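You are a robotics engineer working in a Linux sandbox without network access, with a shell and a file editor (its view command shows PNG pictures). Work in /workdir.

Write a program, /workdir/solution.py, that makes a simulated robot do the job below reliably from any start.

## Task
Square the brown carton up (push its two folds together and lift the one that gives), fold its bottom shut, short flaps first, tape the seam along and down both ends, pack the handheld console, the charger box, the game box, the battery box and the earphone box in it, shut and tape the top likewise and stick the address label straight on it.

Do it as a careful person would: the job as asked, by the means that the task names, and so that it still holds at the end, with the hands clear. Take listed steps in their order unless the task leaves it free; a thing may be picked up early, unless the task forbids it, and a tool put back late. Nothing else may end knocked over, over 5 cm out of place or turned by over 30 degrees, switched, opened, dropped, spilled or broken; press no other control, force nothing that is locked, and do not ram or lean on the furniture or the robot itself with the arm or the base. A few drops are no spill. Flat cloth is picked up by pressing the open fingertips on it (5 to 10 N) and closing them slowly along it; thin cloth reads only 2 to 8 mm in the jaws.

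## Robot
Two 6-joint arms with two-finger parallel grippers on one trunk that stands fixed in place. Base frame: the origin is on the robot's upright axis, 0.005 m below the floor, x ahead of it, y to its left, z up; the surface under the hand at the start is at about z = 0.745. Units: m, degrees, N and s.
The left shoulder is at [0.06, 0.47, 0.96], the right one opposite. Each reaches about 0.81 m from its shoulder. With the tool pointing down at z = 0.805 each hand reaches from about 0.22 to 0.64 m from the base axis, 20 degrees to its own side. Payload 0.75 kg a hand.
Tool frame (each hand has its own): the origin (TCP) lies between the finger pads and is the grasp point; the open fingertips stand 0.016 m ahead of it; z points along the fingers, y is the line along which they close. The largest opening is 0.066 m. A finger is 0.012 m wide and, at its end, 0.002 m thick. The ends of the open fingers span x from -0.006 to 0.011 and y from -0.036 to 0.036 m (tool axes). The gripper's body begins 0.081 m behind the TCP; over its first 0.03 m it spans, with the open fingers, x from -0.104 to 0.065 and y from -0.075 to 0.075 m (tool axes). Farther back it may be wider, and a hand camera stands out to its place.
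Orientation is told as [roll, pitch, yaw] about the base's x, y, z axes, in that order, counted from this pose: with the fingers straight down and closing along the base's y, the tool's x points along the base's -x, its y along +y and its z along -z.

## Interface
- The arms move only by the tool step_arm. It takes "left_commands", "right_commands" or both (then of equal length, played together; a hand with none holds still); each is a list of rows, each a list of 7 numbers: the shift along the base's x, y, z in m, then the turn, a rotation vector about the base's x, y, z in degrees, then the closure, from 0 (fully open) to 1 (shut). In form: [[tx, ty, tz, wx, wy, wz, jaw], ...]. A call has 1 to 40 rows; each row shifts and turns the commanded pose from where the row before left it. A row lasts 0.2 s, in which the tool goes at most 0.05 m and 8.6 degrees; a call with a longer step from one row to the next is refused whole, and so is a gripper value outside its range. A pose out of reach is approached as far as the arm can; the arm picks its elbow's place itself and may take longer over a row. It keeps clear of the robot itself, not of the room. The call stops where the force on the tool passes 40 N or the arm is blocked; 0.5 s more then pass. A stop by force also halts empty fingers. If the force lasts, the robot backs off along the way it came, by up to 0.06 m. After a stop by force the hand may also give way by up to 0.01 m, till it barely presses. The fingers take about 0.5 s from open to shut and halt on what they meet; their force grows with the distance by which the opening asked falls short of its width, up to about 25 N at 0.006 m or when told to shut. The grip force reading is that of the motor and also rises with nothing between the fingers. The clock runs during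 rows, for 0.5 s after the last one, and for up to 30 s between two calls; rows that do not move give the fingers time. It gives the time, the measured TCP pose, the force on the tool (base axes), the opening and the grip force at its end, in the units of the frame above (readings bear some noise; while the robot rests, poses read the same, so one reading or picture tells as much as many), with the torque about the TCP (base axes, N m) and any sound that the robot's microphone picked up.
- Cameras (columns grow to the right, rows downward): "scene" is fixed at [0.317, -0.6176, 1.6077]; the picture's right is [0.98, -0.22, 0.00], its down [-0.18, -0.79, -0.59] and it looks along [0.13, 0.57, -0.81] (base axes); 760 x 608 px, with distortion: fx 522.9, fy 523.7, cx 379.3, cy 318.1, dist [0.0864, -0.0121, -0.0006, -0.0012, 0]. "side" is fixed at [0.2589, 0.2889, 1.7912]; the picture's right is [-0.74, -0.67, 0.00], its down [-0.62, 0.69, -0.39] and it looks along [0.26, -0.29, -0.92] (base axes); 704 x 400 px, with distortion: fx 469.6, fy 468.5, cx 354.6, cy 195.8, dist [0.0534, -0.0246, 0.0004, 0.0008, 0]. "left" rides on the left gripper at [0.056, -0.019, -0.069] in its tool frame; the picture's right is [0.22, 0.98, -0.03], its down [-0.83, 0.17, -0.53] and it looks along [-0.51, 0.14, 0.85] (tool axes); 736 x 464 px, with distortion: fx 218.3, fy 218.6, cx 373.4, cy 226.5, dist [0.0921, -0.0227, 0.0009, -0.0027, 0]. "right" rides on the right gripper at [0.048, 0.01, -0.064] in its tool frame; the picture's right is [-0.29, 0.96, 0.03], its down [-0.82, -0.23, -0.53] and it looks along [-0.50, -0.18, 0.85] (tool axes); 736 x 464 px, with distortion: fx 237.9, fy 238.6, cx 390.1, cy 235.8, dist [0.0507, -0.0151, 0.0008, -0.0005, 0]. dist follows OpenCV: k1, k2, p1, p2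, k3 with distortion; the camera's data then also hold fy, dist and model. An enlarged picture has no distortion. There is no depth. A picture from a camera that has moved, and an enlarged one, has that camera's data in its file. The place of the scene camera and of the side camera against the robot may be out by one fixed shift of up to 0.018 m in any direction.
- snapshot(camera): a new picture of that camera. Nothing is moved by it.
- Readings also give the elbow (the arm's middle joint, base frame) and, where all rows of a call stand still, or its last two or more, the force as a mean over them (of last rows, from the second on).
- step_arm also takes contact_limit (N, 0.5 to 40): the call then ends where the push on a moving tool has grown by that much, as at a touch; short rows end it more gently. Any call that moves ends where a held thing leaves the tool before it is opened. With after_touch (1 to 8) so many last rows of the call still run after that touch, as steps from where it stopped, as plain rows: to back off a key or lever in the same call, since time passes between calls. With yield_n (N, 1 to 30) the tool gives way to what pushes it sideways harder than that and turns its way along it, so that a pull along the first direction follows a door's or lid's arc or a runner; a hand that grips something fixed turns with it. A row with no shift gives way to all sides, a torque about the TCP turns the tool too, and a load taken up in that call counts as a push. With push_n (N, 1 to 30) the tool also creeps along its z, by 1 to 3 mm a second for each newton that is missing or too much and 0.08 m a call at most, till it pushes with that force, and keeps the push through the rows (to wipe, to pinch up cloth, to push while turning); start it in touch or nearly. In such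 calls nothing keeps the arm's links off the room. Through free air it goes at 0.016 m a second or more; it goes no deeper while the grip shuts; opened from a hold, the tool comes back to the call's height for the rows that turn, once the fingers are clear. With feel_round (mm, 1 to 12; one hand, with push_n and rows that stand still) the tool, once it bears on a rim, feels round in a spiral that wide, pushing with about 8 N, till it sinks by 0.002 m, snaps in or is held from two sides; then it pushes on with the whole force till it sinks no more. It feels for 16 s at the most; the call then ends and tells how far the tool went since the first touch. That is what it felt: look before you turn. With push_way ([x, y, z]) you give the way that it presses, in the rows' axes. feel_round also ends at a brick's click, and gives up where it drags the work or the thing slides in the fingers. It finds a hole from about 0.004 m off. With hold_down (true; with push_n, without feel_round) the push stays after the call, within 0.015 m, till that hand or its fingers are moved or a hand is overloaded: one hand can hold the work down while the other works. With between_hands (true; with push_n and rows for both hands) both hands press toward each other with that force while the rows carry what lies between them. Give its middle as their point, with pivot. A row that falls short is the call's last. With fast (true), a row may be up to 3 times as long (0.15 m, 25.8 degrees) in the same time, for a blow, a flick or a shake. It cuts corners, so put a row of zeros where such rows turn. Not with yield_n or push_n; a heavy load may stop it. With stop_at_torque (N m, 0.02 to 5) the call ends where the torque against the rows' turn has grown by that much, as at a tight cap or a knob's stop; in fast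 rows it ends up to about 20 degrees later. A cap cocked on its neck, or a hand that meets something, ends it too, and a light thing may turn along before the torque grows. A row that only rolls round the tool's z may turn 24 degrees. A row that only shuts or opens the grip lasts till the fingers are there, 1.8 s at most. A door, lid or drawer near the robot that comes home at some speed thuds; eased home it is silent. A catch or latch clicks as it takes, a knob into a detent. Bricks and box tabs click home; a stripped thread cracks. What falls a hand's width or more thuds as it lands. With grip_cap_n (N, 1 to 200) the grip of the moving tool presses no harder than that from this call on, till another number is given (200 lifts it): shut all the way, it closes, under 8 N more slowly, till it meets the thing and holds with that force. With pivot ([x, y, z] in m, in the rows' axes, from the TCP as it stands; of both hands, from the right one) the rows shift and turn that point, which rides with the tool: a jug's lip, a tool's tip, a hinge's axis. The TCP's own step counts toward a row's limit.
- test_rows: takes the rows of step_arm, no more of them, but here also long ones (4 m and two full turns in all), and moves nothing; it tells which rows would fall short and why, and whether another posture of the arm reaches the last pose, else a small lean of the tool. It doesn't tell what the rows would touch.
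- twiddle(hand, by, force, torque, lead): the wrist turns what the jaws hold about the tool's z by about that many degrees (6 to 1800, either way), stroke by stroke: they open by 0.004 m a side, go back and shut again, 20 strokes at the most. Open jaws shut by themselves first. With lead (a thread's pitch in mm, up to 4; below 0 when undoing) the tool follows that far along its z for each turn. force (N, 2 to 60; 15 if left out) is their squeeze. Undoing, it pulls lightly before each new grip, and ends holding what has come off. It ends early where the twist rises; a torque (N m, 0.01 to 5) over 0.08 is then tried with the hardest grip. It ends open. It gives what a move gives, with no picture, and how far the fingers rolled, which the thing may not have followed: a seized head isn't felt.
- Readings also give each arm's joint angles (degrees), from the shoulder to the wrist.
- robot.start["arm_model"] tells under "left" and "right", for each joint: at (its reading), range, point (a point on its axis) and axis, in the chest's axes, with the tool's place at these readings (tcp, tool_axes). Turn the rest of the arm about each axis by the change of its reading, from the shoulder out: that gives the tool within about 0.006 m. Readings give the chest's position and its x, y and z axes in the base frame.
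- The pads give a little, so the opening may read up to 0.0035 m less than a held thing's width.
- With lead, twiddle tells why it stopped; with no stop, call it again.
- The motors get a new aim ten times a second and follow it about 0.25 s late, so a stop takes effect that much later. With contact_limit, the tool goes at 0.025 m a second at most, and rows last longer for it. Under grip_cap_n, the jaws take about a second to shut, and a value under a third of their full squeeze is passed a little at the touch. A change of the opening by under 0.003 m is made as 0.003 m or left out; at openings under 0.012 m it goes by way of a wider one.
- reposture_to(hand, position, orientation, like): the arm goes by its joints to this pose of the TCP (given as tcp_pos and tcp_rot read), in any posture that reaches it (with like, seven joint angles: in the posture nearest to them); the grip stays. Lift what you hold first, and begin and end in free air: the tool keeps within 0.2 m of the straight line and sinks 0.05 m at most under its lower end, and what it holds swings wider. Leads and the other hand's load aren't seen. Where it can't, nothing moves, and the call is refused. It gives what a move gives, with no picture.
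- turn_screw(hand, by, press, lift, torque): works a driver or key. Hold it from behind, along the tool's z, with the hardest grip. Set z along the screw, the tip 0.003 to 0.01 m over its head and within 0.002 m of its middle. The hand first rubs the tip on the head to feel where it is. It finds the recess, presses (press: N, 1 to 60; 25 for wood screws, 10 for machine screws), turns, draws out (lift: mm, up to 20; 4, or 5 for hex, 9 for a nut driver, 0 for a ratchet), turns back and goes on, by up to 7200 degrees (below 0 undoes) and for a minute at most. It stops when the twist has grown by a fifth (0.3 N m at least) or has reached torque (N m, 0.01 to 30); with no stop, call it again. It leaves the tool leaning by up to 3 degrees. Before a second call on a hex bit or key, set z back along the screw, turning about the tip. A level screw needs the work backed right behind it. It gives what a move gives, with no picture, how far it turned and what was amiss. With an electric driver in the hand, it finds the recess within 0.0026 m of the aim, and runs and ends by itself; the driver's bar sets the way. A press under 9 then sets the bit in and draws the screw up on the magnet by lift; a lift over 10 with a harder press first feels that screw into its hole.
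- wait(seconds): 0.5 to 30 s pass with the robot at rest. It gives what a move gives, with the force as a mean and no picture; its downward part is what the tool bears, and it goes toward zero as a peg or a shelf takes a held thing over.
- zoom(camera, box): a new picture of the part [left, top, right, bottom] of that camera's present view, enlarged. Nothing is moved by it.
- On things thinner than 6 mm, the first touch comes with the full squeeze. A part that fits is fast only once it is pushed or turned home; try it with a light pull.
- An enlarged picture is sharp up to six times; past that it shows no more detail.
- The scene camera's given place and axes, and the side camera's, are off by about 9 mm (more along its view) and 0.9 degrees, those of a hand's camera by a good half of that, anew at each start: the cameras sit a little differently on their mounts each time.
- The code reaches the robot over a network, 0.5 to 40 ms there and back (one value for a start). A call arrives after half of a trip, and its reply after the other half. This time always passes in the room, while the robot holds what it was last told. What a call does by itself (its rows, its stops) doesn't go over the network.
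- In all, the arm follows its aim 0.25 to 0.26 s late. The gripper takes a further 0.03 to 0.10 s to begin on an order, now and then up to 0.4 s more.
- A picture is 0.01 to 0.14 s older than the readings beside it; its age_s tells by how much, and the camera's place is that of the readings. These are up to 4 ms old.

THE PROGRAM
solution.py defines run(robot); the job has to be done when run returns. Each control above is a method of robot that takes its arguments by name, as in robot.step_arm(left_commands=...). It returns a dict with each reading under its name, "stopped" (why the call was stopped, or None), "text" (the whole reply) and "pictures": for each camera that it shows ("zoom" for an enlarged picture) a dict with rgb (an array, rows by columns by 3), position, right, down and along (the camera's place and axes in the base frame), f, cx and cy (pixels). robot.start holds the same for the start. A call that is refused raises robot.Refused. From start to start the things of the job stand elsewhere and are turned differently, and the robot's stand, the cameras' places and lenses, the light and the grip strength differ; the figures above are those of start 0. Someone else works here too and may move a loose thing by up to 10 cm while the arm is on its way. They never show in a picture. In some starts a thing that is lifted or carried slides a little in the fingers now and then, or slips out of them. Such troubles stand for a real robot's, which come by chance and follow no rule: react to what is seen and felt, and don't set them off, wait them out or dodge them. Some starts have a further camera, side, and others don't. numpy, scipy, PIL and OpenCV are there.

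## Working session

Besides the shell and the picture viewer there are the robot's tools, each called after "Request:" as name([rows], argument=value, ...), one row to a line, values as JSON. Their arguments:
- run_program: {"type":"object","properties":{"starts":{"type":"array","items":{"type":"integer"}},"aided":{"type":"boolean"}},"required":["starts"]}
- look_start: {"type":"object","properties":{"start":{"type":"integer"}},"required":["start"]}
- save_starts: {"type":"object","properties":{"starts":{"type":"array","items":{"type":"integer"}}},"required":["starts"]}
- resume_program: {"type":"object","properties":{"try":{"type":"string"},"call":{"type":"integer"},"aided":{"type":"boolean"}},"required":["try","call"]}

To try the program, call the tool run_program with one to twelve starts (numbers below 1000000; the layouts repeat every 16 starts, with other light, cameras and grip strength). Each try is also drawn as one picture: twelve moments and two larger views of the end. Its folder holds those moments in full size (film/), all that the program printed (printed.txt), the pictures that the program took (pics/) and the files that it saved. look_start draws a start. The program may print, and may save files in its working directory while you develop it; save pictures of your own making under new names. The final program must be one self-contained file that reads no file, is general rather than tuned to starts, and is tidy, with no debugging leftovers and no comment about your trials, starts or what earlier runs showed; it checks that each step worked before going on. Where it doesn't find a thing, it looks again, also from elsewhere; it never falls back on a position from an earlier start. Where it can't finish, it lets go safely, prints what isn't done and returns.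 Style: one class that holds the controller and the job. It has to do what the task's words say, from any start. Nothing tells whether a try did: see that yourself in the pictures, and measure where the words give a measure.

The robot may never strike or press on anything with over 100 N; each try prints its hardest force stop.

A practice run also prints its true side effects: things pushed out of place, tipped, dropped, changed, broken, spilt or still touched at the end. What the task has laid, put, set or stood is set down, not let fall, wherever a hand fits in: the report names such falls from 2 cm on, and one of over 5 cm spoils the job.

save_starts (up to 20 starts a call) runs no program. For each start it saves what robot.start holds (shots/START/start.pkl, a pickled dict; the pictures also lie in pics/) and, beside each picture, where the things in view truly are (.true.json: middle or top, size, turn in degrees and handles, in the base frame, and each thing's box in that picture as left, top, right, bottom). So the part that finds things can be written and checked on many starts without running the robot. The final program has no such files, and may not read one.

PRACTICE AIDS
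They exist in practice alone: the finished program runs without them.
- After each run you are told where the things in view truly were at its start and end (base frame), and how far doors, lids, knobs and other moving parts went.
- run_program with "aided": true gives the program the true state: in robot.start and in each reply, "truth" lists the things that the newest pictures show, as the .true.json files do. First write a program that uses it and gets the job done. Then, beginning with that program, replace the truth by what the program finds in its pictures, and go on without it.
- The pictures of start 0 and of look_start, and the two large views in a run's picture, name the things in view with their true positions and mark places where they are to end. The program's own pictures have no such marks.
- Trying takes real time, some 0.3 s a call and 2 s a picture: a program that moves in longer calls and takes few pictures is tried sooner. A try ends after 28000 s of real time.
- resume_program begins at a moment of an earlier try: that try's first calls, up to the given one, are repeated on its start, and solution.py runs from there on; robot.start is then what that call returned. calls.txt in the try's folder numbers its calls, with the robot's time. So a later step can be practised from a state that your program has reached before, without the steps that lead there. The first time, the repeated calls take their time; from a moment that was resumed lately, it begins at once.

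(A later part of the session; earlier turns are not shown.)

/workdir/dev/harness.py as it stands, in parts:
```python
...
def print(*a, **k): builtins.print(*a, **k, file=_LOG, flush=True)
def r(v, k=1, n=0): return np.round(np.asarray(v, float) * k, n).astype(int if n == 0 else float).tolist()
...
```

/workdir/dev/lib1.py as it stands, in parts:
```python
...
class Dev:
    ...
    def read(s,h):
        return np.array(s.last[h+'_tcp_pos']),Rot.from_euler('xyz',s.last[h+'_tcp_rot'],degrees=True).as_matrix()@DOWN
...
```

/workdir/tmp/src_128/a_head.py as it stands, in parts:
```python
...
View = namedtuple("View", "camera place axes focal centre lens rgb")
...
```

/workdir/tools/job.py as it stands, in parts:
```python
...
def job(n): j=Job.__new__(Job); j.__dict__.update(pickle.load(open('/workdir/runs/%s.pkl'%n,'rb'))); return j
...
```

View /workdir/tmp/m.png

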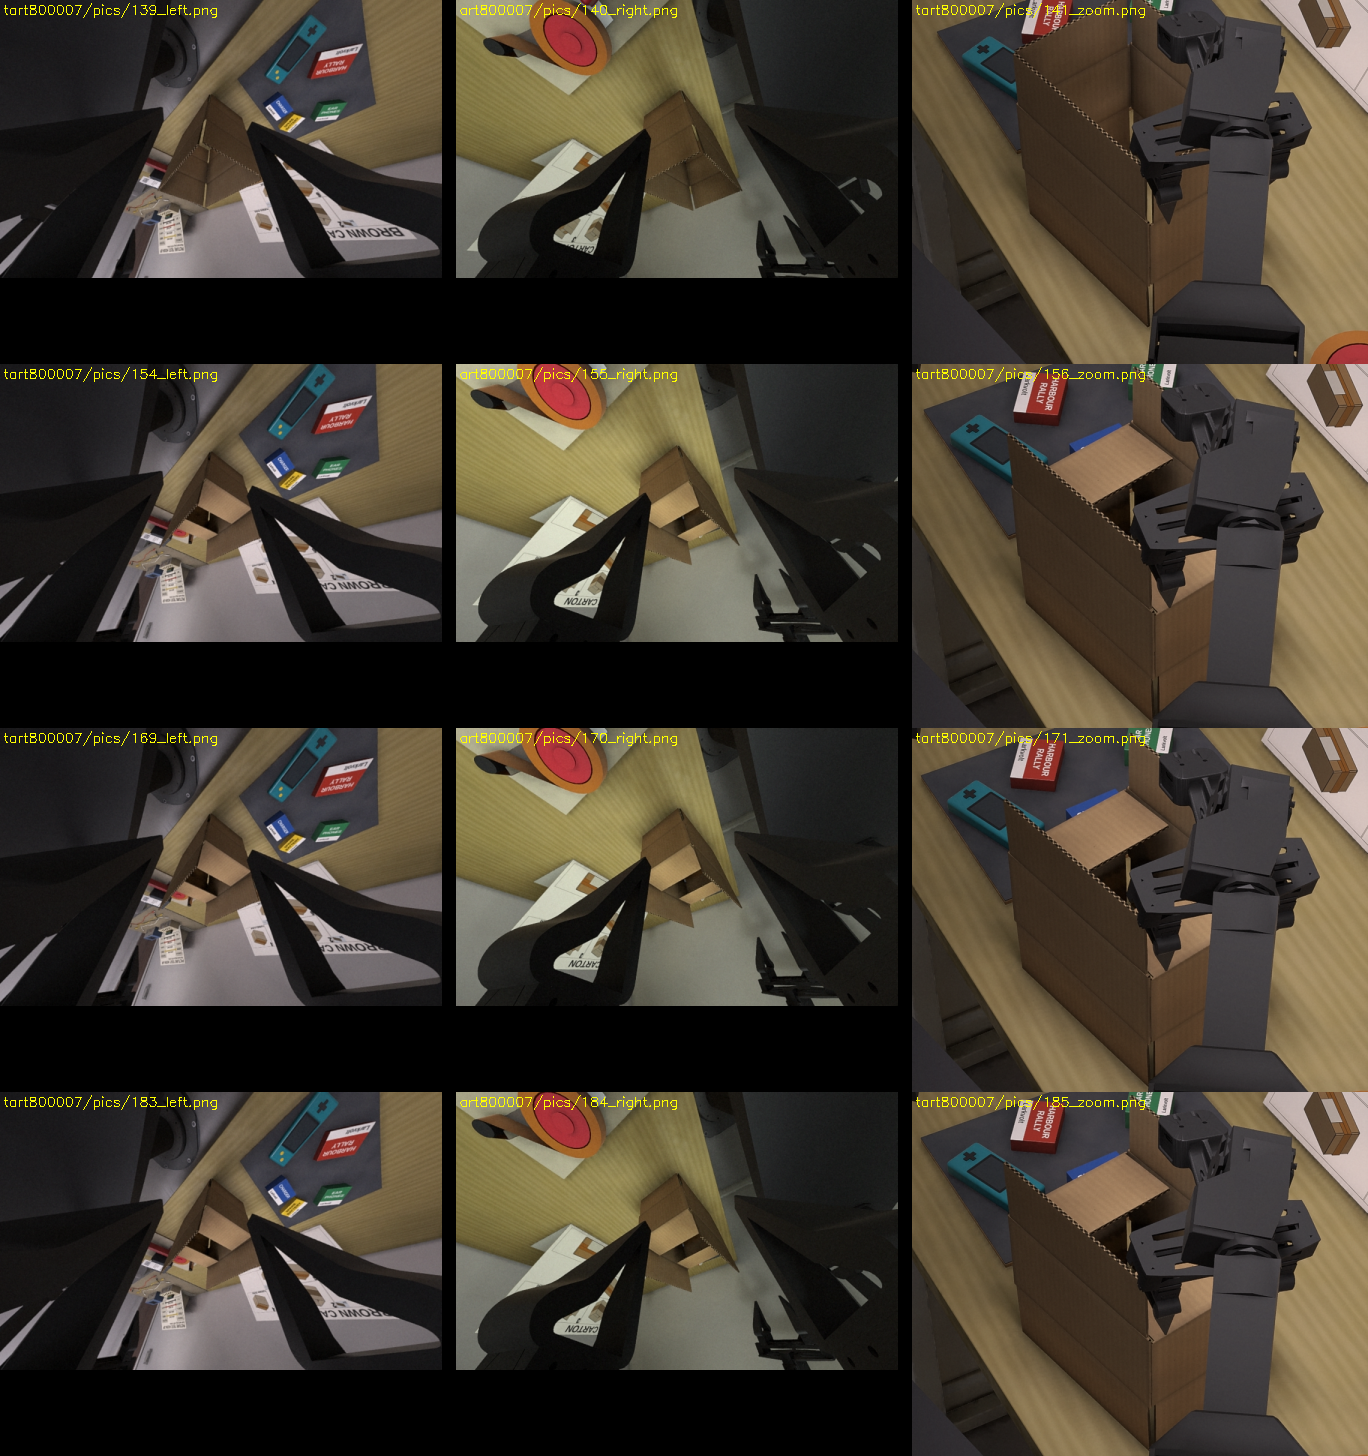

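```bash
cd /workdir && cat tools/build.sh tools/res.sh tools/dd.sh; cat dev/harness.py; grep -n "def find" -A26 src/c_see.py | head -60; grep -n "^def fit" -A48 src/a2_sight.py; grep -n "^def carton_shape" -A24 src/a2_sight.py
```

```text
#!/bin/bash
# build.sh 'python lines for run(robot)'  -> solution.py with harness
cd /workdir; cat src/a_head.py src/a2_sight.py src/b_core.py src/c_see.py src/d_job.py dev/harness.py > solution.py; echo "def run(robot):" >> solution.py; echo "$1" | sed 's/^/    /' >> solution.py
#!/bin/bash
# res.sh RUN STAGE [LAST] : build for resuming; prints call number
cd /workdir; L=None; [ -n "$3" ] && L="'$3'"; tools/build.sh "s=Aided(robot,'$1/$2'); s.chunk=${CHUNK:-0}; ${PRE:-pass}; drive(s,chain(s),'$2',$L,[n for n,_ in chain(s)])"; grep "== $2 " runs/$1/log.txt
#!/bin/bash
# dd.sh 'stage regex' starts... : dry runs, chosen stages only
cd /workdir; P=$1; shift; tools/build.sh "s=Aided(robot); drive(s,chain(s),None,None,[n for n,_ in chain(s)][2:])"
for s in "$@"; do T=${T:-11.2} python3 tools/dry2.py $s | grep -E "^($P|!!|.*Error)" | sed -E 's/ gap=[0-9@]*//; s/[0-9]+f:lfingC[09]@[279]%//g; s/ +/ /g' | grep -Ev "^[a-z0-9]+ ?$" | sed "s/^/$s: /" | cut -c1-220; done


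# ======================= development harness (not part of the final program)
import sys, pickle, time, builtins, traceback, os
np.set_printoptions(precision=3, suppress=True, linewidth=220)
_LOG = open('log.txt', 'w')
def print(*a, **k): builtins.print(*a, **k, file=_LOG, flush=True)
def r(v, k=1, n=0): return np.round(np.asarray(v, float) * k, n).astype(int if n == 0 else float).tolist()
SHORTN = lambda n: n[13:].replace(' bottom flap', 'B').replace(' top flap', 'T').replace(' wall', 'W')

class Dev(Job):
    verbose = False
    def __init__(s, robot, resume=None):
        if resume:
            s.dragged = []; s.top_folds = 0; s.__dict__.update(pickle.load(open('/workdir/runs/%s.pkl' % resume, 'rb'))); s.robot = robot; s.now = robot.start; s.T = {}; s.__dict__.setdefault('gun_home', s.gun[:3].copy()); s.items, s.packed = ({n: (v if len(v) == 8 else np.r_[v[:5], 0, 0, np.r_[v, 0][5]]) for n, v in d.items()} for d in (s.items, s.packed))
        else:
            s.n = 0; s.T = {}; s.ever = {}; s.stage = 'start'; s.nl = 0; s.note(robot.start); Job.__init__(s, robot)
    def save(s, tag):
        pickle.dump({k: v for k, v in s.__dict__.items() if k not in ('robot', 'now', 'verbose', 'chunk', 'deep')}, open(tag + '.pkl', 'wb'))
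        print('== %s call %d t %.0f cpu %.0f' % (tag, s.n, s.now['time'], time.process_time()))
    def note(s, reply):
        for t in reply.get('truth') or []: s.T[t['name']] = s.ever[t['name']] = t
    def call(s, control, **kw):
        if control in ('step_arm',): s.T = {}
        k = len(s.sounds); reply = Job.call(s, control, **kw); s.n += 1; s.note(reply)
        extra = [l for l in reply['text'].split('\n') if not l.startswith(('time', 'left_', 'right_', 'chest', 'left joints', 'right joints', 'stops so', 'heard'))]
        if extra and control in ('step_arm', 'wait') and not DRY: reply.get('stopped') or print('  !!', s.n, extra)
        if set(s.sounds[k:]) - {'rip', 'snap'}: print('  heard', s.n, s.sounds[k:])
        if s.verbose and control == 'step_arm': s.show([h for h in HANDS if h + '_commands' in kw])
        return reply
    chunk = 0; deep = False
    def play(s, paths, *a, **k):
        if not s.chunk or DRY: return Job.play(s, paths, *a, **k)
        for i in range(0, max(map(len, paths.values())), s.chunk):
            Job.play(s, {h: p[i:i + s.chunk] or p[-1:] for h, p in paths.items()}, *a, **k)
    def show(s, hands=HANDS):
        o = []
        for h in hands:
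            a, g = s.pose(h), forward(h, s.goal[h])
            o += [h[0], r(a.place, 1e3), 'err', r(a.place - g.place, 1e3), 'F', r(s.force(h)), 'w%.1f/%d' % (1e3 * s.width(h), s.now[h + '_finger_force']), 'q3', r(s.goal[h][2])]
            if s.deep and h == 'right':
                c = s.command[h]; o += ['\n      q', r(s.joints(h)), 'cmd-q', r(inverse(h, c[0] + TIP * c[1][:, 2], c[1]) + s.offset[h] - s.joints(h), 1, 1), 'tau', r(jacobian(a) @ np.r_[s.now[h + '_wrist_force'], s.now[h + '_moment']], -1, 1), 'own', r(own_weight(a)[1:5], -1, 1)]
        print('  ', s.n, *o, s.state())
    def state(s):
        o = ' '.join(sorted('%s=%d' % (SHORTN(n), t['now']) for n, t in s.T.items() if 'now' in t and abs(t['now']) > .9))
        c = s.T.get('brown carton')
        return o + (' C%s %d/%d' % (r(c['centre'], 1e3), c['yaw'], c['tilt']) if c else '')
    def adjust(s, shots):
        c = Job.adjust(s, shots); print('adjust', *c.values())
        pickle.dump([(c, dict(p, rgb=cv2.imencode('.png', p['rgb'])[1]), g) for c, p, g in shots], open('shots.pkl', 'wb')); return c
    def look(s, at, half, *a, **k):
        if DRY: return []
        s.looking = True; views = Job.look(s, at, half, *a, **k); s.looking = False; s.keep(views, at=at, half=half); return views
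    looking = False
    def eye_view(s, hand):
        if DRY: return s.view(*s.first['scene'])
        v = Job.eye_view(s, hand)
        if not s.looking: s.keep([v])
        return v
    def keep(s, views, **k):
        s.nl += 1
        if DRY: return
        state = {n: getattr(s, n) for n in ('table', 'sleeve', 'carton', 'rim', 'gun', 'held', 'label', 'subject') if hasattr(s, n)}
        pickle.dump(dict(k, views=[tuple(v._replace(rgb=cv2.imencode('.png', v.rgb)[1])) for v in views], truth=dict(s.T), ever=dict(s.ever), q={h: s.joints(h) for h in HANDS},
                         width={h: s.width(h) for h in HANDS}, stage=s.stage, state=state), open('look_%03d_%s.pkl' % (s.nl, s.stage), 'wb'))
    def peek(s, at=None, half=.2, cameras=('scene',)):
        for c in cameras: s.shoot(c, *(() if c in HANDS else (s.on_table(s.carton, s.rim)[0] if at is None else at, half)))
    # ---- truth
    def true_sleeve(s):
        c = s.T.get('brown carton'); w = [180 - t['now'] if 'back' in n else t['now'] for n, t in s.T.items() if n.endswith(' wall')]
        if not w: return None
        if c: return np.array([*c['centre'][:2], c['yaw'], w[0]])
        for n, k in (('left', -.11), ('right', .11), ('back', 0)):
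            t = s.T.get('brown carton %s wall' % n)
            if t:
                yaw = wrap(heading(t['axis']), 180) - 90; u = level(yaw)[0]
                return np.array([*(t['centre'] - u * (k + (.15 if n == 'back' else .075) * np.cos(np.radians(w[0]))))[:2], yaw, w[0]])
    def true_carton(s):
        part = 'bottom' if s.rim > .14 else 'top'; F = {n: s.T.get('brown carton %s %s flap' % (n, part)) for n in ('left', 'right', 'back', 'front')}
        out = s.carton.copy(); g = s.on_table(out)[0]; ys = {0: [], 90: []}; cs = []
        for n, t in F.items():
            if t: k = 90 * (n in ('left', 'right')); ys[k].append(out[2] + wrap(heading(t['axis']) - k - out[2], 180))
        if not (ys[0] or ys[90]): return None
        out[2] = np.mean(ys[0] or ys[90]); out[3] = np.mean(ys[90] or ys[0]) - out[2]; e, l = level(out[2])[0], level(out[2] + out[3])[1]
        for n, t in F.items():
            if t:
                short = n in ('left', 'right'); w = e if short else l; sg = np.sign((t['pivot'] - g) @ w)
                cs.append(t['pivot'] - sg * w * (LONG if short else SHORT) / 2); out[(4 + (sg > 0)) if short else (6 + (sg < 0))] = t['now']
        out[:2] = np.mean(cs, 0)[:2]; return out

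_fit = fit; SCORES = []
def fit(views, shape, guess, spread):
    if DRY: return np.array(guess, float), 1
    o = _fit(views, shape, guess, spread); SCORES.append(round(float(o[1]), 2)); return o
_tc = tape_contrast; CONTRAST = []
def tape_contrast(*a):
    CONTRAST.append(_tc(*a)); return CONTRAST[-1]
def scores():
    o = SCORES[:]; SCORES.clear(); return o

class Aided(Dev):
    """truth is used for the log only (and for dry runs)"""
    def survey(s):
        if not DRY: Job.survey(s)
    def spot(s, n, dy=0):
        t = s.T.get(n) or DRY and s.ever.get(n); return np.array([*t['centre'][:2], t['yaw'] + dy, t['centre'][2]]) if t else None
    def tell(s, what, got, true, k):
        print('  %s %s' % (what, r(got, k)), '' if true is None else 'err %s' % r(got - true, k), scores(), '#%d' % s.nl)
    def find(s, what, *a, **k):
        s.subject = what; return Job.find(s, what, *a, **k)
    def find_things(s):
        if DRY:
            s.label = s.spot('address label', 90); a, b = level(s.label[2]); s.gun = s.label + np.r_[.059 * a + .118 * b, 0]
            if s.true_sleeve() is not None: s.sleeve = s.true_sleeve()
        Job.find_things(s)
        if DRY: s.wall = np.array([.6, .64 + .006 * s.label[2], s.label[2], 0]); s.boards = [s.label + np.r_[.065 * a + .058 * b, 0] - [0, 0, 90, 0]] + [s.spot(n) for n in s.ever if n == 'black job board']
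        t = s.ever.get('address label'); print('  wall', r(s.wall, K4), 'boards', r(s.boards, K4), 'table', r(s.table, 1e3, 1), t and r(t['centre'][2] - .083, 1e3, 1))
    def roomiest(s):
        o = Job.roomiest(s); print('  room', r(o, K4[:3])); return o
    def withdraw(s):
        print('  MISHAP', s.n, sys.exc_info()[1]); s.show(); s.peek(at=(s.pose('left').place + s.pose('right').place) / 2, half=.3, cameras=s.fixed); Job.withdraw(s)
    def see_label_at(s, *a):
        s.subject = 'hanging'; o = Job.see_label_at(s, *a); t = s.spot('address label', 90)
        print('  hanging', None if o is None else r(o, K4[:3], 1), None if t is None else r(t[:3] - s.label_spot(), K4[:3]), scores(), '#%d' % s.nl); return o
    def clasp(s, hand, what, width, *a):
        if DRY: s.expect = width
        Job.clasp(s, hand, what, width, *a); print('  clasp', what, r([width, s.width(hand)], 1e3, 1))
    def release(s, hand):
        Job.release(s, hand); s.expect = 0
    def see_rest(s):
        if DRY:
            next(s.looks(s.on_table(ABREAST, .09)[0], .2, BOTH_EYES)); s.upright = not s.upright; s.rim = LOW if s.taped[TALL] else TALL; s.carton = np.r_[ABREAST, np.zeros(5)]; return
        s.subject = 'rest'; Job.see_rest(s); s.tell(*(('stands', s.carton, s.true_carton(), K8) if s.upright else ('lies', s.sleeve, s.true_sleeve(), K8[:4])))
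    def see_tape(s):
        CONTRAST.clear(); Job.see_tape(s); print('  tape', s.taped[s.rim], *[''.join('%x' % min(15, int(c * 10)) if c == c else '.' for c in cs) for cs in CONTRAST], '#%d' % s.nl)
        if DRY: s.taped[s.rim] = True
    def together(s, pairs, **k):
        if s.stage == 'short2' and getattr(s, 'limit', None) and len(pairs) in (14, 7):
            h, i = s.limit; i = i if len(pairs) == 14 else 2
            pairs = [[pairs[(min if len(pairs) == 14 else max)(n, i) if m == h else n][m] for m in (0, 1)] for n in range(len(pairs))]
        Job.together(s, pairs, **k)
    def see_overhang(s, name):
        s.subject = 'inhand'; o = Job.see_overhang(s, name); print('  overhang', name, scores(), r(o, 1e3, 1)); return o
    def stow(s, name):
        Job.stow(s, name)
        if DRY: s.packed[name] = s.items[name]
    def see_packing(s):
        old = dict(s.packed)
        if DRY: s.keepitems, s.items = s.items, {}
        Job.see_packing(s); m, e, l = s.on_table(s.carton)
        print('  inside', *['%s%s/%d' % (n[:3], r(np.array([e, l, Z]) @ (s.ever[n]['centre'] - m), 1e3), s.ever[n]['tilt']) for n in s.packed if n not in old and n in s.ever])
    def see_sleeve(s, *a, **k):
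        Job.see_sleeve(s, *a, **k); s.tell('sleeve t%.1f' % (1e3 * s.table), s.sleeve, s.true_sleeve(), K8[:4])
    def see_carton(s, *a, **k):
        Job.see_carton(s, *a, **k); s.tell('carton', s.carton, None if DRY else s.true_carton(), K8)
    def see_gun(s, *a, **k):
        Job.see_gun(s, *a, **k); s.tell('gun', s.gun, s.spot('red tape gun'), K4)
    def see_label(s, *a, **k):
        Job.see_label(s, *a, **k); s.tell('label', s.label, s.spot('address label', 90), K4)
    def item_error(s, n, it):
        t = s.spot(n); return None if t is None else r([*(it[:2] - t[:2]), wrap(it[2] - t[2], 90 if 'ear' in n else 180), s.table + it[4] + size_of(n, it)[2] / 2 - t[3]], K4)
    def see_items(s, *a):
        s.subject = 'items'
        if DRY:
            old = s.__dict__.get('keepitems', {}); T = lambda n, t: np.array([*t['centre'][:2], t['yaw'], t['size'][0] / ITEMS[n][0][0], .008, 0, 0, 0])
            for t in SWEEPS[0]: s.fly(s.vantage('left', np.array([.2 + .3 * t[0], .21 + .5 * t[1], 1.13]), np.r_[t, .76]))
            s.items = {n: old.get(n, T(n, s.ever[n])) for n in ITEMS if n not in s.packed}; return
        Job.see_items(s, *a); print('  items', *['%s%s%s' % (n[:3], '*' * int(it[7]) + ('~%d,%d' % tuple(it[5:7]) if it[5] else ''), s.item_error(n, it)) for n, it in s.items.items()], scores(), '#%d' % s.nl)
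    def fit_item(s, views, name, spot, spread, *a):
        o = Job.fit_item(s, views, name, spot, spread, *a)
        if spread[2] < 30: print('  item', name, r(o[0], [1e3, 1e3, 1, 100, 1e3, 1, 1, 1]), s.item_error(name, o[0]), scores())
        return o
    def drag(s, name, spot):
        print('  drag', name, s.items[name][:3], spot); Job.drag(s, name, spot); s.items[name][:3] = spot
    def true_held(s):
        g = s.T.get('red tape gun')
        if not g or DRY: return None
        p, R = s.pose('right')[:2]; G = (g['centre'] - p) @ R; H = (g['handles'][0] - p) @ R; A = s.held[1]
        return G, Rotation.align_vectors([H - G], [A @ [-.094, -.0172, 0]])[0].as_matrix() @ A
    def see_gun_in_hand(s):
        s.subject = 'held'; old = s.held; Job.see_gun_in_hand(s); D = lambda t, u: t and (r((t[0] - u[0]) @ u[1], 1e3), r(turn_of(t[1] @ u[1].T) @ u[1], 1, 1))
        print('  held', D(s.held, old), 'true-seen', D(s.true_held(), s.held), scores())
    def state(s):
        o = Dev.state(s)
        if 'label' in s.stage: t = s.T.get('address label'); return t and '%s %s %s %s' % (t['centre'], t['yaw'], t['tilt'], t['foot_top_z'])
        if s.load['right'] > 3 and s.true_held():
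            G, A = s.true_held(); p, R = s.pose('right')[:2]; c = s.true_carton(); m, e, l = s.on_table(s.carton if c is None else c, s.rim)
            o = 'roller %s slip %s box %s' % (r(np.array([e, l, Z]) @ (p + R @ (G + A @ ROLLER) - m), 1e3), r(turn_of(A @ s.held[1].T) @ s.held[1]), None if c is None else r(c * [1e3, 1e3, 1, 1, 1, 1, 1, 1]))
        return o

def drive(s, stages, first=None, last=None, verbose=()):
    names = [n for n, _ in stages]
    try:
        for n, f in stages[names.index(first) if first else 0: names.index(last) + 1 if last else None]:
            s.stage = n; s.verbose = n in verbose and not DRY; s.save(n); f()
        s.save('end')
    except Exception: print('\n'.join(l[:200] for l in traceback.format_exc().split('\n')[3:] if l[:3] != '   ')); s.show()

def chain(s):
    return list(zip('survey table open square stand short1 slide1 long1 tape1 flip splay items pack short2 slide3 long2 tape2 label tidy'.split(), [f for _, f in s.steps()]))
K4 = np.array([1e3, 1e3, 1, 1e3]); K8 = np.array([1e3, 1e3, 1, 1, 1, 1, 1, 1])
DRY = bool(os.environ.get('DRY')); QUICK = False
53:    def find(self, what, shape, guess, spread, sure, eyes, glance=False, rivals=()):
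54-        """The parameters of a shape that fits fresh views with a sure score. Rivals are other guesses for single parameters."""
55-        lines = shape(np.array([guess], float))[0].reshape(-1, 3)
56-        at = (lines.min(0) + lines.max(0)) / 2
57-        for views, wider in self.looks(at, max(0.16, np.linalg.norm(lines - at, axis=1).max()), eyes, glance):
58-            found, score = fit(views, shape, guess, np.r_[spread[:3] + wider * np.array([1, 1, 200]), spread[3:]])
59-            for index, value in rivals:
60-                rival = fit(views, shape, np.r_[found[:index], value, found[index + 1:]], np.r_[np.divide(spread[:4], 10), spread[4:]])
61-                found, score = max((found, score), rival, key=lambda fitted: fitted[1])
62-            if score > sure:
63-                return found
64-        raise RuntimeError(f"{what} is not to be seen")
65-
66-    def see_sleeve(self, glance=False):
67-        self.sleeve = self.find("the carton", partial(sleeve_shape, rim=self.rim), [*self.sleeve, self.table], (0.12, 0.16, 35, 60, 0.003), 0.12, BOTH_EYES, glance)[:4]
68-        self.sleeve[3] = max(self.sleeve[3], 2)
69-
70-    def see_carton(self, short=(), long=()):
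71-        """Finds the standing carton, whose short and long flaps stand as expected or near one of the given angles."""
72-        shape = partial(carton_shape, table=self.table, rim=self.rim)
73-        rivals = [(index, angle) for index, angles in enumerate((short, short, long, long), 4) for angle in angles]
74-        self.carton = self.find("the carton", shape, self.carton, (0.11, 0.11, 25, 12, 10, 10, 12, 12), 0.14, BOTH_EYES, rivals=rivals)
75-        self.carton[4:] = np.clip(self.carton[4:], -90, 90)
76-
77-    def see_rest(self):
78-        """Finds out whether the squared carton lies or stands, after a try to lay it down or to stand it up."""
79-        rim = LOW if self.taped[TALL] else TALL
--
176:    def find_things(self):
177-        """Finds the label, the gun and the table's height, the items, the two boards, the wall on the left and the flat carton."""
178-        self.see_label()
179-        self.gun[3] = self.label[3] - 0.046
180-        self.see_gun()
181-        self.gun_home, self.table = self.gun[:3].copy(), (self.label[3] + self.gun[3]) / 2 - 0.06
182-        self.see_items()
183-        top = block((*np.divide(BOARD, -2), 0), (*np.divide(BOARD, 2), 0.008))[:1]
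184-        shape = partial(rigid_shape, (edges_of(top[None])[0], top))
185-        self.boards = [self.find("a board", shape, [*np.mean([thing[:2] for thing in things], 0), 0, self.table], (0.09, 0.09, 90, 0.002), 0.2, eye, True)
186-                       for things, eye in (((self.gun, self.label), RIGHT_EYE), (self.items.values(), LEFT_EYE))]
187-        face, foot = swept(-0.3 * X[None], 0.3 * X, 0.3 * Z), [0.6, 0.64, 0, self.table]
188-        board = np.insert(outline(self.boards[1], np.add(BOARD, 0.016)), 2, self.table, 1)
189-        views = [without(view, board) for view in self.look(self.on_table(foot)[0], 0.27, ["left"])]
190-        self.wall = fit(views, partial(rigid_shape, (face[:, :2], face)), foot, (0.04, 0.16, 25, 0.002))[0]
191-        self.see_sleeve()
32:def fit(views, shape, guess, spread):
33-    """The parameters of a shape under which its edges best match those in the views, and how well they do (0 to 1).
34-
35-    The shape turns rows of parameters into line segments and the plates that hide them."""
36-    rng, guess, spread = np.random.default_rng(0), np.array(guess, float), np.array(spread, float)
37-    lines = shape(np.vstack([guess, guess + np.diag(spread) / 100]))[0]
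38-    lever = 100 * np.abs(lines[1:] - lines[0]).max((1, 2, 3))
39-    middle, lengths = lines[0].mean((0, 1)), np.linalg.norm(lines[0, :, 1] - lines[0, :, 0], axis=1)
40-    views = [facing_view(view, middle, round(np.linalg.norm(lines[0] - middle, axis=2).max() + spread[0] + 0.02, 2)) for view in views]
41-    fields = [edge_fields(view) for view in views]
42-    counts = np.ceil(200 * lengths / lengths.sum()).astype(int)
43-    line, share = np.repeat(np.arange(len(counts)), counts), np.float32(np.concatenate([(np.arange(n) + rng.uniform(0.2, 0.8)) / n for n in counts]))
44-
45-    def scores(tries, blur):
46-        lines, plates = shape(tries)
47-        points = lines[0, line, 0] + share[:, None] * (lines[0, line, 1] - lines[0, line, 0])
48-        total, weight = 0, 0
49-        for view, field in zip(views, fields):
50-            shown = unhidden(view, plates[0], points)
51-            local = np.float32((lines - view.place) @ view.axes)
52-            ends = (local[..., 0] + 1j * local[..., 1]) * np.float32(view.focal[0]) / np.maximum(local[..., 2], 0.01)
53-            run = ends[..., 1] - ends[..., 0]
54-            pixels = ends[:, line[shown], 0] + share[shown] * run[:, line[shown]]
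55-            row, column = (np.clip(part + np.float32(view.centre[0] + 0.5), 0, len(view.rgb) - 1).astype(np.int32) for part in (pixels.imag, pixels.real))
56-            total += (field[blur][row, column] * ((run.conj() / (np.abs(run) + 1e-3)) ** 2)[:, line[shown]]).real.sum(1)
57-            weight += view.rgb[row[0], column[0]].any(1).sum()
58-        return total / max(weight, 1)
59-
60-    best, count = guess[None], int(np.clip(np.prod(lever[:3] / 0.007), 1000, 16000))
61-    tries = guess + spread * rng.uniform(-1, 1, (count, len(guess))) * np.minimum(rng.uniform(0, 6, (count, 1)), 1)
62-    for blur, step, keep in ROUNDS:
63-        tries = np.vstack([best, np.clip(tries, guess - spread, guess + spread)])
64-        score = scores(tries, blur)
65-        order = np.argsort(-score)
66-        cells = np.round((tries[order] - guess)[:, :3] / np.maximum(spread[:3], 1e-9) * lever[:3] / (step / 1000))
67-        best = tries[order[np.sort(np.unique(cells, axis=0, return_index=True)[1])[:keep]]]
68-        noise = rng.standard_t(1.5, (400, len(guess))) * (rng.random((400, len(guess))) < 3 / (len(guess) + 1))
69-        tries = best[np.arange(400) % len(best)] + noise * spread * np.minimum(step / 1000 / np.maximum(lever, 1e-9), 0.5)
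70-    return best[0], score.max()
71-
72-
73-def placed(rows, points, height=0.0):
74-    """Points in a thing's own axes (one set for each row, or one for all) at the spots with which the rows begin."""
75-    axes = np.stack([*level(rows[:, 2]), np.tile(Z, (len(rows), 1))], 1)
76-    flat = np.reshape(points, (len(points), -1, 3)) @ axes + (rows[:, :3] * [1, 1, 0] + np.multiply.outer(height, Z))[:, None]
77-    return flat.reshape(len(rows), *np.shape(points)[1:])
78-
79-
80-def swept(start, end, by):
109:def carton_shape(rows, table, rim):
110-    """The standing carton: x, y, heading, shear, and the angles of the near, far, left and right flap."""
111-    along, across = np.tile(X, (len(rows), 1)), level(rows[:, 3])[1]
112-    ring = np.stack([a * (LONG / 2 + 0.001) * along + b * (SHORT / 2 + 0.002) * across for a, b in ((-1, -1), (-1, 1), (1, 1), (1, -1))], 1) + rim * Z
113-    start, end = ring[:, [0, 2, 1, 3]], ring[:, [1, 3, 2, 0]]
114-    hinge = unit(end - start)
115-    flaps = swept(start + 0.004 * hinge, end - 0.004 * hinge, FLAP * lean(Z, np.cross(hinge, Z), np.clip(rows[:, 4:], -90, 90)))
116-    flaps[:, :2] -= 0.003 * Z
117-    plates = placed(rows, np.hstack([swept(start, end, -rim * Z), flaps]), table)
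118-    return edges_of(plates), plates
119-
120-
121-def item_shape(rows, name, table):
122-    """An item: x, y, heading, its size as a share of the usual one, the height of its foot, its roll and pitch, and the face that it lies on."""
123-    plates, sizes = block((-0.5, -0.5, -0.5), (0.5, 0.5, 0.5)), np.outer(rows[:, 3] / rows[0, 3], size_of(name, rows[0]))
124-    if "console" in name and not rows[0, 7]:
125-        plates = np.vstack([plates * [1, 1, 0.7], *[plates[:1] * SCREEN] * 2])
126-    tilted = plates * sizes[:, None, None] @ turn(-rows[:, 5:] * [1, 1, 0])[:, None]
127-    plates = placed(rows, tilted, table + rows[:, 4] + sizes[:, 2] / 2)
128-    return edges_of(plates), plates
129-
130-
131-def gun_body():
132-    """The gun's lines and plates in its own axes."""
133-    handle, hub = block((-0.153, -0.027, -0.015), (-0.024, -0.007, 0.015)), block(ROLL - 0.046, ROLL + [0.046, 0.046, 0.02])[:1]
```

```bash
cd /workdir && cat > tmp/sf.py <<'E'
import glob,re,numpy as np
for st in ('short1','short2'):
    rows=[]
    for f in sorted(glob.glob('runs/*/log.txt')):
        t=open(f).read()
        m=re.search(r'== %s .*?(?=\n== |\Z)'%st,t,re.S)
        if not m: continue
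        for a,b in re.findall(r'carton (\[.*?\]) err (\[.*?\])',m.group(0)):
            a,b=eval(a),eval(b)
            if max(a[4]-b[4],a[5]-b[5])>40: rows.append((f.split('/')[1],a[4],a[5],a[4]-b[4],a[5]-b[5]))
    A=np.array([r[1:] for r in rows]); print(st,len(A),'true',np.percentile(A[:,2:],[0,10,50,100],axis=0).T.tolist(),'err',np.percentile(A[:,:2]-A[:,2:],[0,10,50,90,100],axis=0).T.tolist())
    print([r for r in rows if abs(r[1]-r[3])>4 or abs(r[2]-r[4])>4])
E
python3 tmp/sf.py; tools/build.sh "s=Aided(robot); drive(s,chain(s),None,'short1',[])"
```

```text
short1 94 true [[84.0, 84.0, 85.0, 92.0], [84.0, 84.0, 85.0, 94.0]] err [[-4.0, -3.0, -1.0, 0.0, 1.0], [-5.0, -3.0, -2.0, 0.0, 6.0]]
[('087_start7', 83, 80, 85, 85), ('108_start116', 81, 90, 84, 84), ('126_start5013', 83, 80, 85, 85)]
short2 74 true [[62.0, 68.0, 85.0, 86.0], [60.0, 84.0, 85.0, 86.0]] err [[-2.0, 0.0, 1.0, 3.0, 26.0], [-2.0, -2.0, 0.0, 1.7000000000000028, 3.0]]
[('095_start0', 90, 84, 85, 84), ('105_start64', 90, 85, 85, 85), ('119_start6010', 90, 85, 85, 84), ('119_start6011', 90, 86, 85, 85), ('126_start5022', 90, 84, 64, 84)]
```

Request:
run_program(starts=[800007,640003], aided=true)

```text
start 800007: the program ran to its end; ended at 210 s after 134 calls; force stops 0; side effects: none; picture: runs/133_start800007/film.png
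truly, at the start (base frame, m): brown carton middle [0.51, 0.07, 0.742], turned -101.0 degrees; handheld console middle [0.452, 0.36, 0.757], turned -81.0 degrees; brown carton inside top [0.466, 0.079, 0.818], turned -101.0 degrees; charger box middle [0.537, 0.267, 0.765], turned -8.0 degrees; game box middle [0.545, 0.402, 0.757], turned -137.0 degrees; battery box middle [0.629, 0.257, 0.758], turned 106.0 degrees; earphone box middle [0.669, 0.34, 0.761], turned 43.0 degrees; address label middle [0.345, -0.392, 0.823], turned -92.0 degrees; black job board middle [0.574, 0.337, 0.744], turned -101.0 degrees; brown carton back bottom flap middle [0.393, -0.059, 0.751], turned to 0.0 degrees (shut 90.0, open 0.0); brown carton right bottom flap middle [0.39, -0.094, 0.744], turned to -0.0 degrees (shut 90.0, open 0.0); brown carton left bottom flap middle [0.433, 0.122, 0.748], turned to 0.0 degrees (shut 90.0, open 0.0); brown carton back wall middle [0.48, -0.077, 0.751], turned to 178.0 degrees (shut 90.0, open 0.0); brown carton right wall middle [0.473, -0.111, 0.744], turned to 2.0 degrees (shut 90.0, open 0.0); brown carton front bottom flap middle [0.423, 0.088, 0.742], turned to 0.0 degrees (shut 90.0, open 0.0); brown carton left wall middle [0.517, 0.105, 0.748], turned to 2.0 degrees (shut 90.0, open 0.0)
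truly, at the end (base frame, m): brown carton middle [0.347, 0.056, 0.866], turned -89.0 degrees; handheld console middle [0.452, 0.36, 0.757], turned -81.0 degrees; brown carton inside top [0.424, 0.058, 0.911], turned -89.0 degrees; charger box middle [0.537, 0.267, 0.765], turned -8.0 degrees; game box middle [0.545, 0.402, 0.757], turned -137.0 degrees; battery box middle [0.629, 0.257, 0.758], turned 106.0 degrees; earphone box middle [0.669, 0.34, 0.761], turned 43.0 degrees; address label middle [0.345, -0.392, 0.823], turned -92.0 degrees; brown carton left bottom flap middle [0.421, 0.13, 0.917], turned to 84.7 degrees (shut 90.0, open 0.0); brown carton front bottom flap middle [0.346, 0.056, 0.955], turned to -1.5 degrees (shut 90.0, open 0.0); brown carton left wall middle [0.422, 0.168, 0.866], turned to 88.3 degrees (shut 90.0, open 0.0); brown carton right bottom flap middle [0.427, -0.018, 0.917], turned to 84.4 degrees (shut 90.0, open 0.0); brown carton right wall middle [0.427, -0.056, 0.866], turned to 88.3 degrees (shut 90.0, open 0.0); brown carton back bottom flap middle [0.502, 0.056, 0.955], turned to -1.4 degrees (shut 90.0, open 0.0); brown carton left top flap middle [0.422, 0.168, 0.781], turned to 0.0 degrees (shut 90.0, open 0.0); brown carton back wall middle [0.501, 0.056, 0.866], turned to 91.7 degrees (shut 90.0, open 0.0)
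truly, parts that move: brown carton back bottom flap turns from 90 (shut) to 0 (open) degrees: 0 at the start, -2.5 to 0.5 on the way, -1.4 at the end; brown carton right bottom flap turns from 90 (shut) to 0 (open) degrees: -0 at the start, -0 to 140.5 on the way, 84.4 at the end; brown carton left bottom flap turns from 90 (shut) to 0 (open) degrees: 0 at the start, 0 to 140.9 on the way, 84.7 at the end; brown carton back wall turns from 90 (shut) to 0 (open) degrees: 178 at the start, 45 to 178 on the way, 91.7 at the end; brown carton right wall turns from 90 (shut) to 0 (open) degrees: 2 at the start, 2 to 135 on the way, 88.3 at the end; brown carton front bottom flap turns from 90 (shut) to 0 (open) degrees: 0 at the start, -1.5 to 0.2 on the way, -1.5 at the end; brown carton left wall turns from 90 (shut) to 0 (open) degrees: 2 at the start, 2 to 89.6 on the way, 88.3 at the end; brown carton right top flap turns from 90 (shut) to 0 (open) degrees: -0 at the start, -0 to -0 on the way, -0 at the end

start 640003: the program ran to its end; ended at 223 s after 141 calls; force stops 0; side effects: none; picture: runs/133_start640003/film.png
truly, at the start (base frame, m): brown carton middle [0.487, 0.044, 0.751], turned -101.0 degrees; handheld console middle [0.553, 0.242, 0.767], turned 154.0 degrees; brown carton inside top [0.444, 0.053, 0.827], turned -101.0 degrees; charger box middle [0.658, 0.319, 0.773], turned -67.0 degrees; game box middle [0.548, 0.349, 0.766], turned -35.0 degrees; battery box middle [0.68, 0.433, 0.767], turned 139.0 degrees; earphone box middle [0.575, 0.472, 0.769], turned -85.0 degrees; address label middle [0.291, -0.361, 0.832], turned -104.0 degrees; brown carton back bottom flap middle [0.371, -0.086, 0.76], turned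 to 0.0 degrees (shut 90.0, open 0.0); brown carton right bottom flap middle [0.368, -0.121, 0.753], turned to -0.0 degrees (shut 90.0, open 0.0); brown carton front bottom flap middle [0.4, 0.061, 0.751], turned to 0.0 degrees (shut 90.0, open 0.0); brown carton left bottom flap middle [0.411, 0.095, 0.757], turned to 0.0 degrees (shut 90.0, open 0.0); brown carton back wall middle [0.458, -0.103, 0.76], turned to 178.0 degrees (shut 90.0, open 0.0); red tape gun middle [0.376, -0.26, 0.786], turned -14.0 degrees; brown carton left wall middle [0.494, 0.079, 0.757], turned to 2.0 degrees (shut 90.0, open 0.0); brown carton back top flap middle [0.545, -0.12, 0.76], turned to 0.0 degrees (shut 90.0, open 0.0)
truly, at the end (base frame, m): brown carton middle [0.342, 0.06, 0.875], turned -89.0 degrees; handheld console middle [0.553, 0.244, 0.767], turned 155.0 degrees; brown carton inside top [0.418, 0.061, 0.92], turned -89.0 degrees; charger box middle [0.658, 0.319, 0.773], turned -67.0 degrees; game box middle [0.548, 0.349, 0.766], turned -35.0 degrees; battery box middle [0.68, 0.433, 0.767], turned 139.0 degrees; earphone box middle [0.575, 0.471, 0.769], turned -85.0 degrees; address label middle [0.291, -0.361, 0.832], turned -104.0 degrees; brown carton front bottom flap middle [0.342, 0.06, 0.964], turned to 0.3 degrees (shut 90.0, open 0.0); brown carton left bottom flap middle [0.416, 0.132, 0.925], turned to 85.1 degrees (shut 90.0, open 0.0); brown carton left wall middle [0.417, 0.17, 0.875], turned to 87.6 degrees (shut 90.0, open 0.0); brown carton right bottom flap middle [0.421, -0.016, 0.926], turned to 84.5 degrees (shut 90.0, open 0.0); brown carton right wall middle [0.42, -0.054, 0.875], turned to 87.6 degrees (shut 90.0, open 0.0); brown carton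 back bottom flap middle [0.496, 0.056, 0.964], turned to -1.0 degrees (shut 90.0, open 0.0); brown carton left top flap middle [0.417, 0.169, 0.79], turned to 0.9 degrees (shut 90.0, open 0.0); brown carton back wall middle [0.495, 0.056, 0.875], turned to 92.4 degrees (shut 90.0, open 0.0)
truly, parts that move: brown carton back bottom flap turns from 90 (shut) to 0 (open) degrees: 0 at the start, -2.7 to 1.6 on the way, -1 at the end; brown carton right bottom flap turns from 90 (shut) to 0 (open) degrees: -0 at the start, -0.1 to 140.6 on the way, 84.5 at the end; brown carton front bottom flap turns from 90 (shut) to 0 (open) degrees: 0 at the start, 0 to 0.6 on the way, 0.3 at the end; brown carton left bottom flap turns from 90 (shut) to 0 (open) degrees: 0 at the start, 0 to 141.5 on the way, 85.1 at the end; brown carton back wall turns from 90 (shut) to 0 (open) degrees: 178 at the start, 45 to 178 on the way, 92.4 at the end; brown carton left wall turns from 90 (shut) to 0 (open) degrees: 2 at the start, 2 to 89.2 on the way, 87.6 at the end; brown carton back top flap turns from 90 (shut) to 0 (open) degrees: 0 at the start, -3.6 to 0 on the way, -1.2 at the end; brown carton right top flap turns from 90 (shut) to 0 (open) degrees: -0 at the start, -0 to -0 on the way, -0 at the end
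```

```bash
cd /workdir && cp tmp/solution_128.py solution.py; for r in 133_start800007 133_start640003; do grep -E "table|sleeve|stands|carton|adjust" runs/$r/log.txt | cut -c1-230; done; cat > tmp/sf2.py <<'E'
import glob,re,numpy as np,pickle
rows=[]
for f in sorted(glob.glob('runs/*/log.txt')):
    t=open(f).read()
    m=re.search(r'== short1 .*?(?=\n== |\Z)',t,re.S); w=re.search(r'table ([\d.]+) ([\d.]+)',t); s=re.findall(r'sleeve t([\d.]+)',t)
    if not (m and w and s): continue
    for a,b in re.findall(r'carton (\[.*?\]) err (\[.*?\])',m.group(0))[:1]:
        b=eval(b); rows.append((float(w[1])-float(w[2]), float(s[-1])-float(w[2]), b[4], b[5]))
A=np.array(rows); print(len(A)); print(np.percentile(A,[0,10,50,90,100],axis=0).round(1)); print(np.corrcoef(A.T).round(2))
E
python3 tmp/sf2.py
```

```text
adjust 3523 3119 668 684
== table call 49 t 51 cpu 18
  sleeve t738.5 [515, 70, -101, 2] err [5, 0, 0, 0] [0.33, 0.59, 0.37, 0.18] #9
  wall [640, 590, -11, 740] boards [[415, -338, 87, 739], [581, 335, 79, 739]] table 738.5 740.0
  sleeve t738.5 [415, 89, -98, 2] err [5, 1, 0, 0] [0.17] #10
  sleeve t738.6 [465, 63, -90, 32] err [5, 2, 0, -1] [0.19] #11
  sleeve t738.6 [469, 69, -88, 89] err [7, -1, 0, 0] [0.24] #12
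  stands [429, 57, -90, -2, -3, 2, -1, 3] err [8, -1, -1, 1, -3, 2, 0, 3] [0.1, 0.23] #13
  carton [432, 55, -89, -1, 83, 85, -2, 1] err [8, -1, 0, 1, -2, 1, -1, 3] [0.27, 0.24, 0.25, 0.25, 0.25, 0.26, 0.26, 0.25, 0.26, 0.25, 0.26] #14
adjust 3518 2938 676 724
== table call 49 t 51 cpu 18
  sleeve t747.7 [494, 46, -101, 2] err [7, 2, 0, 0] [0.43, 0.53, 0.28, 0.21] #9
  wall [640, 592, -15, 746] boards [[375, -320, 76, 747], [602, 367, -24, 746]] table 747.7 749.0
  sleeve t747.7 [426, 87, -102, 2] err [7, 1, 0, 0] [0.2] #10
  sleeve t747.7 [405, 100, -102, 2] err [8, 1, 0, 0] [0.24] #11
  sleeve t746.7 [461, 74, -89, 33] err [6, 3, 0, -1] [0.19] #12
  sleeve t746.7 [462, 77, -87, 89] err [7, 1, 1, 0] [0.18] #13
  stands [424, 60, -91, -2, 0, -1, -1, 1] err [9, 3, -1, 1, 0, -1, 0, 1] [0.11, 0.23] #14
  carton [427, 60, -89, -3, 84, 84, -1, 0] err [9, 2, 0, 0, -1, 0, 0, 0] [0.27, 0.25, 0.26, 0.26, 0.26, 0.27, 0.25, 0.25, 0.25, 0.26, 0.27] #15
95
[[-3.6 -4.2 -4.  -5. ]
 [-2.9 -2.8 -3.  -3. ]
 [-0.4 -0.9 -1.  -2. ]
 [ 1.8  1.   0.   0. ]
 [ 3.4  3.3  1.   6. ]]
[[ 1.    0.82 -0.12 -0.17]
 [ 0.82  1.   -0.05 -0.1 ]
 [-0.12 -0.05  1.   -0.11]
 [-0.17 -0.1  -0.11  1.  ]]
```

```bash
cd /workdir && sed -n 1,52p src/c_see.py; python3 tools/pic.py 129_start800007 131 4; cat runs/129_start800007/pics/154_left.json | head -c 900
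```

```text
    def vantage(self, hand, eye, at):
        """The aim at which the hand's camera looks from one place at another."""
        _, picture, (place, axes) = self.first[hand]
        way = unit(at - eye)
        turned = tool(way, np.cross(Z, way)) @ tool(picture["along"] @ axes, Y).T
        return Aim(eye - turned @ ((picture["position"] - place) @ axes), turned, 0, 0)

    def survey(self):
        """Learns where the hands and the cameras truly are."""
        self.fly(*[Aim(np.array([0.33, 0.35 * SIDE[hand], 1.05]), DOWN) for hand in HANDS])
        shots = []
        for posture in SURVEY:
            self.fly(*[Aim(*forward(hand, MIRROR[hand] * posture)[:2]) for hand in HANDS])
            shots += [self.shoot(hand) for hand in HANDS]
        self.fly(*[Aim(np.array([0.25, 0.52 * SIDE[hand], 1.05]), DOWN) for hand in HANDS])
        for camera in self.fixed:
            shots.append(self.shoot(camera))
            shots += [self.shoot(camera, np.array(at), 0.2) for at in ((0.8, 0.04, 0.87), (0.5, 0.42, 0.75), (0.42, -0.32, 0.78), (0.45, 0.03, 0.75))]
        agreeing = self.adjust(shots)
        for hand, other in (HANDS, HANDS[::-1]):
            if agreeing[hand] < 200:
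                self.watch_fingers(hand, other)

    def watch_fingers(self, hand, other):
        """Finds the joints' offsets of a hand whose camera is dazzled, by where the other cameras see its fingers."""
        slopes, misses, noise, at = [], [], np.repeat([0.002, 0.03], 3), np.array([0.45, 0.04 * SIDE[hand], 0.88])
        for yaw, tilt in ((0, 70), (0, 35), (45, 25), (90, 35), (90, 70), (115, 55)):
            self.fly(**{hand: Aim(at, facing(level(yaw * SIDE[other])[0], tilt)), other: self.vantage(other, at + [-0.08, 0.24 * SIDE[other], 0.2], at - 0.05 * Z)})
            arm = self.pose(hand)
            found = fit(self.look(arm.place, 0.1, [other]), partial(loose_shape, fingers_body(), *arm[:2]), np.zeros(6), np.repeat([0.03, 8], 3))[0]
            slopes.append(np.radians(jacobian(arm).T))
            misses.append(np.r_[arm.axes @ found[:3], arm.axes @ np.radians(found[3:])])
        self.offset[hand] += least_squares(lambda by: np.r_[((slopes @ by - misses) / noise).ravel(), by / PLAY], np.zeros(6), loss="cauchy").x
        self.take_over(hand)
        self.fly(**{hand: self.shifted(hand, 0.15 * (Z + SIDE[hand] * Y))})

    def eye_view(self, hand):
        return without_fingers(self.view(*self.shoot(hand)), self.pose(hand), self.width(hand))

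    def look(self, at, half, hands):
        """Views of a place from some hands and from the fixed cameras."""
        return [self.eye_view(hand) for hand in hands] + [self.view(*self.shoot(camera, at, half)) for camera in self.fixed]

    def looks(self, at, half, eyes, glance=False):
        """Ever new sets of views of a place, each with how much more widely to search. A glance, from where the hands are, may come first."""
        if glance:
            yield self.look(at, half, eyes), 0
        for step, wider in ((0 * Z, 0), (0.08 * X, 0.04), (0.08 * Z, 0.12)):
            self.fly(**{hand: self.vantage(hand, eye + step, at) for hand, eye in eyes.items()})
            yield self.look(at, half + wider, eyes), wider

/workdir/runs/129_start800007/pics/154_left.png /workdir/runs/129_start800007/pics/155_right.png /workdir/runs/129_start800007/pics/156_zoom.png /workdir/runs/129_start800007/pics/157_zoom.png
{"position": [0.2956, 0.2862, 1.1307], "right": [0.8254, 0.5537, -0.1105], "down": [0.4719, -0.5689, 0.6735], "along": [0.3101, -0.608, -0.7309], "f": 182.6, "cx": 348.9, "cy": 233.4, "fy": 182.1, "dist": [0.0657, -0.0063, -0.0005, 0.0008, 0], "model": "radial", "age_s": 0.054}
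```

```bash
cd /workdir && grep -n "def shoot" -A32 src/b_core.py; cat > tmp/sf3.py <<'E'
exec(open('tools/job.py').read())
import subprocess,json
def pics(run,call,n): return subprocess.check_output(['python3','tools/pic.py',run,str(call),str(n)]).decode().split()
def load(f):
    p={k:(np.array(v) if isinstance(v,list) else v) for k,v in json.load(open(f[:-3]+'json')).items()}; p['rgb']=cv2.imread(f)[...,::-1].copy(); return p
j=job('133_start800007/end'); print(j.fixed, View._fields, [type(x) for x in j.first['left']])
E
python3 tmp/sf3.py
```

```text
186:    def shoot(self, camera, at=None, half=None):
187-        """A picture with the pose read beside it; a fixed camera's may be enlarged round a place."""
188-        if at is None:
189-            picture = self.call("snapshot", camera=camera)["pictures"][camera]
190-        else:
191-            whole = self.view(*self.first[camera])
192-            size = np.array(whole.rgb.shape[1::-1])
193-            reach = np.minimum(whole.focal[0] * half / np.linalg.norm(at - whole.place) * size / size[1], size / 2)
194-            middle = np.clip(project(whole, at), reach, size - reach)
195-            picture = self.call("zoom", camera=camera, box=[int(edge) for edge in (*(middle - reach), *(middle + reach))])["pictures"]["zoom"]
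196-        return camera, picture, self.reading(camera) if camera in HANDS else None
197-
198-    def view(self, camera, picture, reading):
199-        """The picture with the camera's true place and axes."""
200-        place = np.array(picture["position"])
201-        axes = Rotation.from_matrix(np.column_stack([picture["right"], picture["down"], picture["along"]])).as_matrix()
202-        shift, twist = self.mount[camera][:3] / 1000, turn(self.mount[camera][3:])
203-        if reading is None:
204-            place, axes = place + shift, twist @ axes
205-        else:
206-            arm = forward(camera, inverse(camera, *reading) + self.offset[camera])
207-            place, axes = arm.place + arm.axes @ ((place - reading[0]) @ reading[1] + shift), arm.axes @ twist @ reading[1].T @ axes
208-        return View(camera, place, axes, (float(picture["f"]), float(picture.get("fy", picture["f"]))),
209-                    (float(picture["cx"]), float(picture["cy"])), [float(k) for k in picture.get("dist", [0] * 4)], picture["rgb"])
210-
211-    def adjust(self, shots):
212-        """Finds the joints' offsets and the cameras' seats under which all pictures show the same room.
213-
214-        Returns for each camera how many of its sightings agree."""
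215-        views = [self.view(*shot) for shot in shots]
216-        seen_from, which, rough = sightings(views)
217-        places, axes = (np.array(column) for column in list(zip(*views))[1:3])
218-        rays = np.einsum("ni,nij->nj", unit(rough - places[seen_from]), axes[seen_from])
['scene', 'side'] ('camera', 'place', 'axes', 'focal', 'centre', 'lens', 'rgb') [<class 'str'>, <class 'dict'>, <class 'tuple'>]
```

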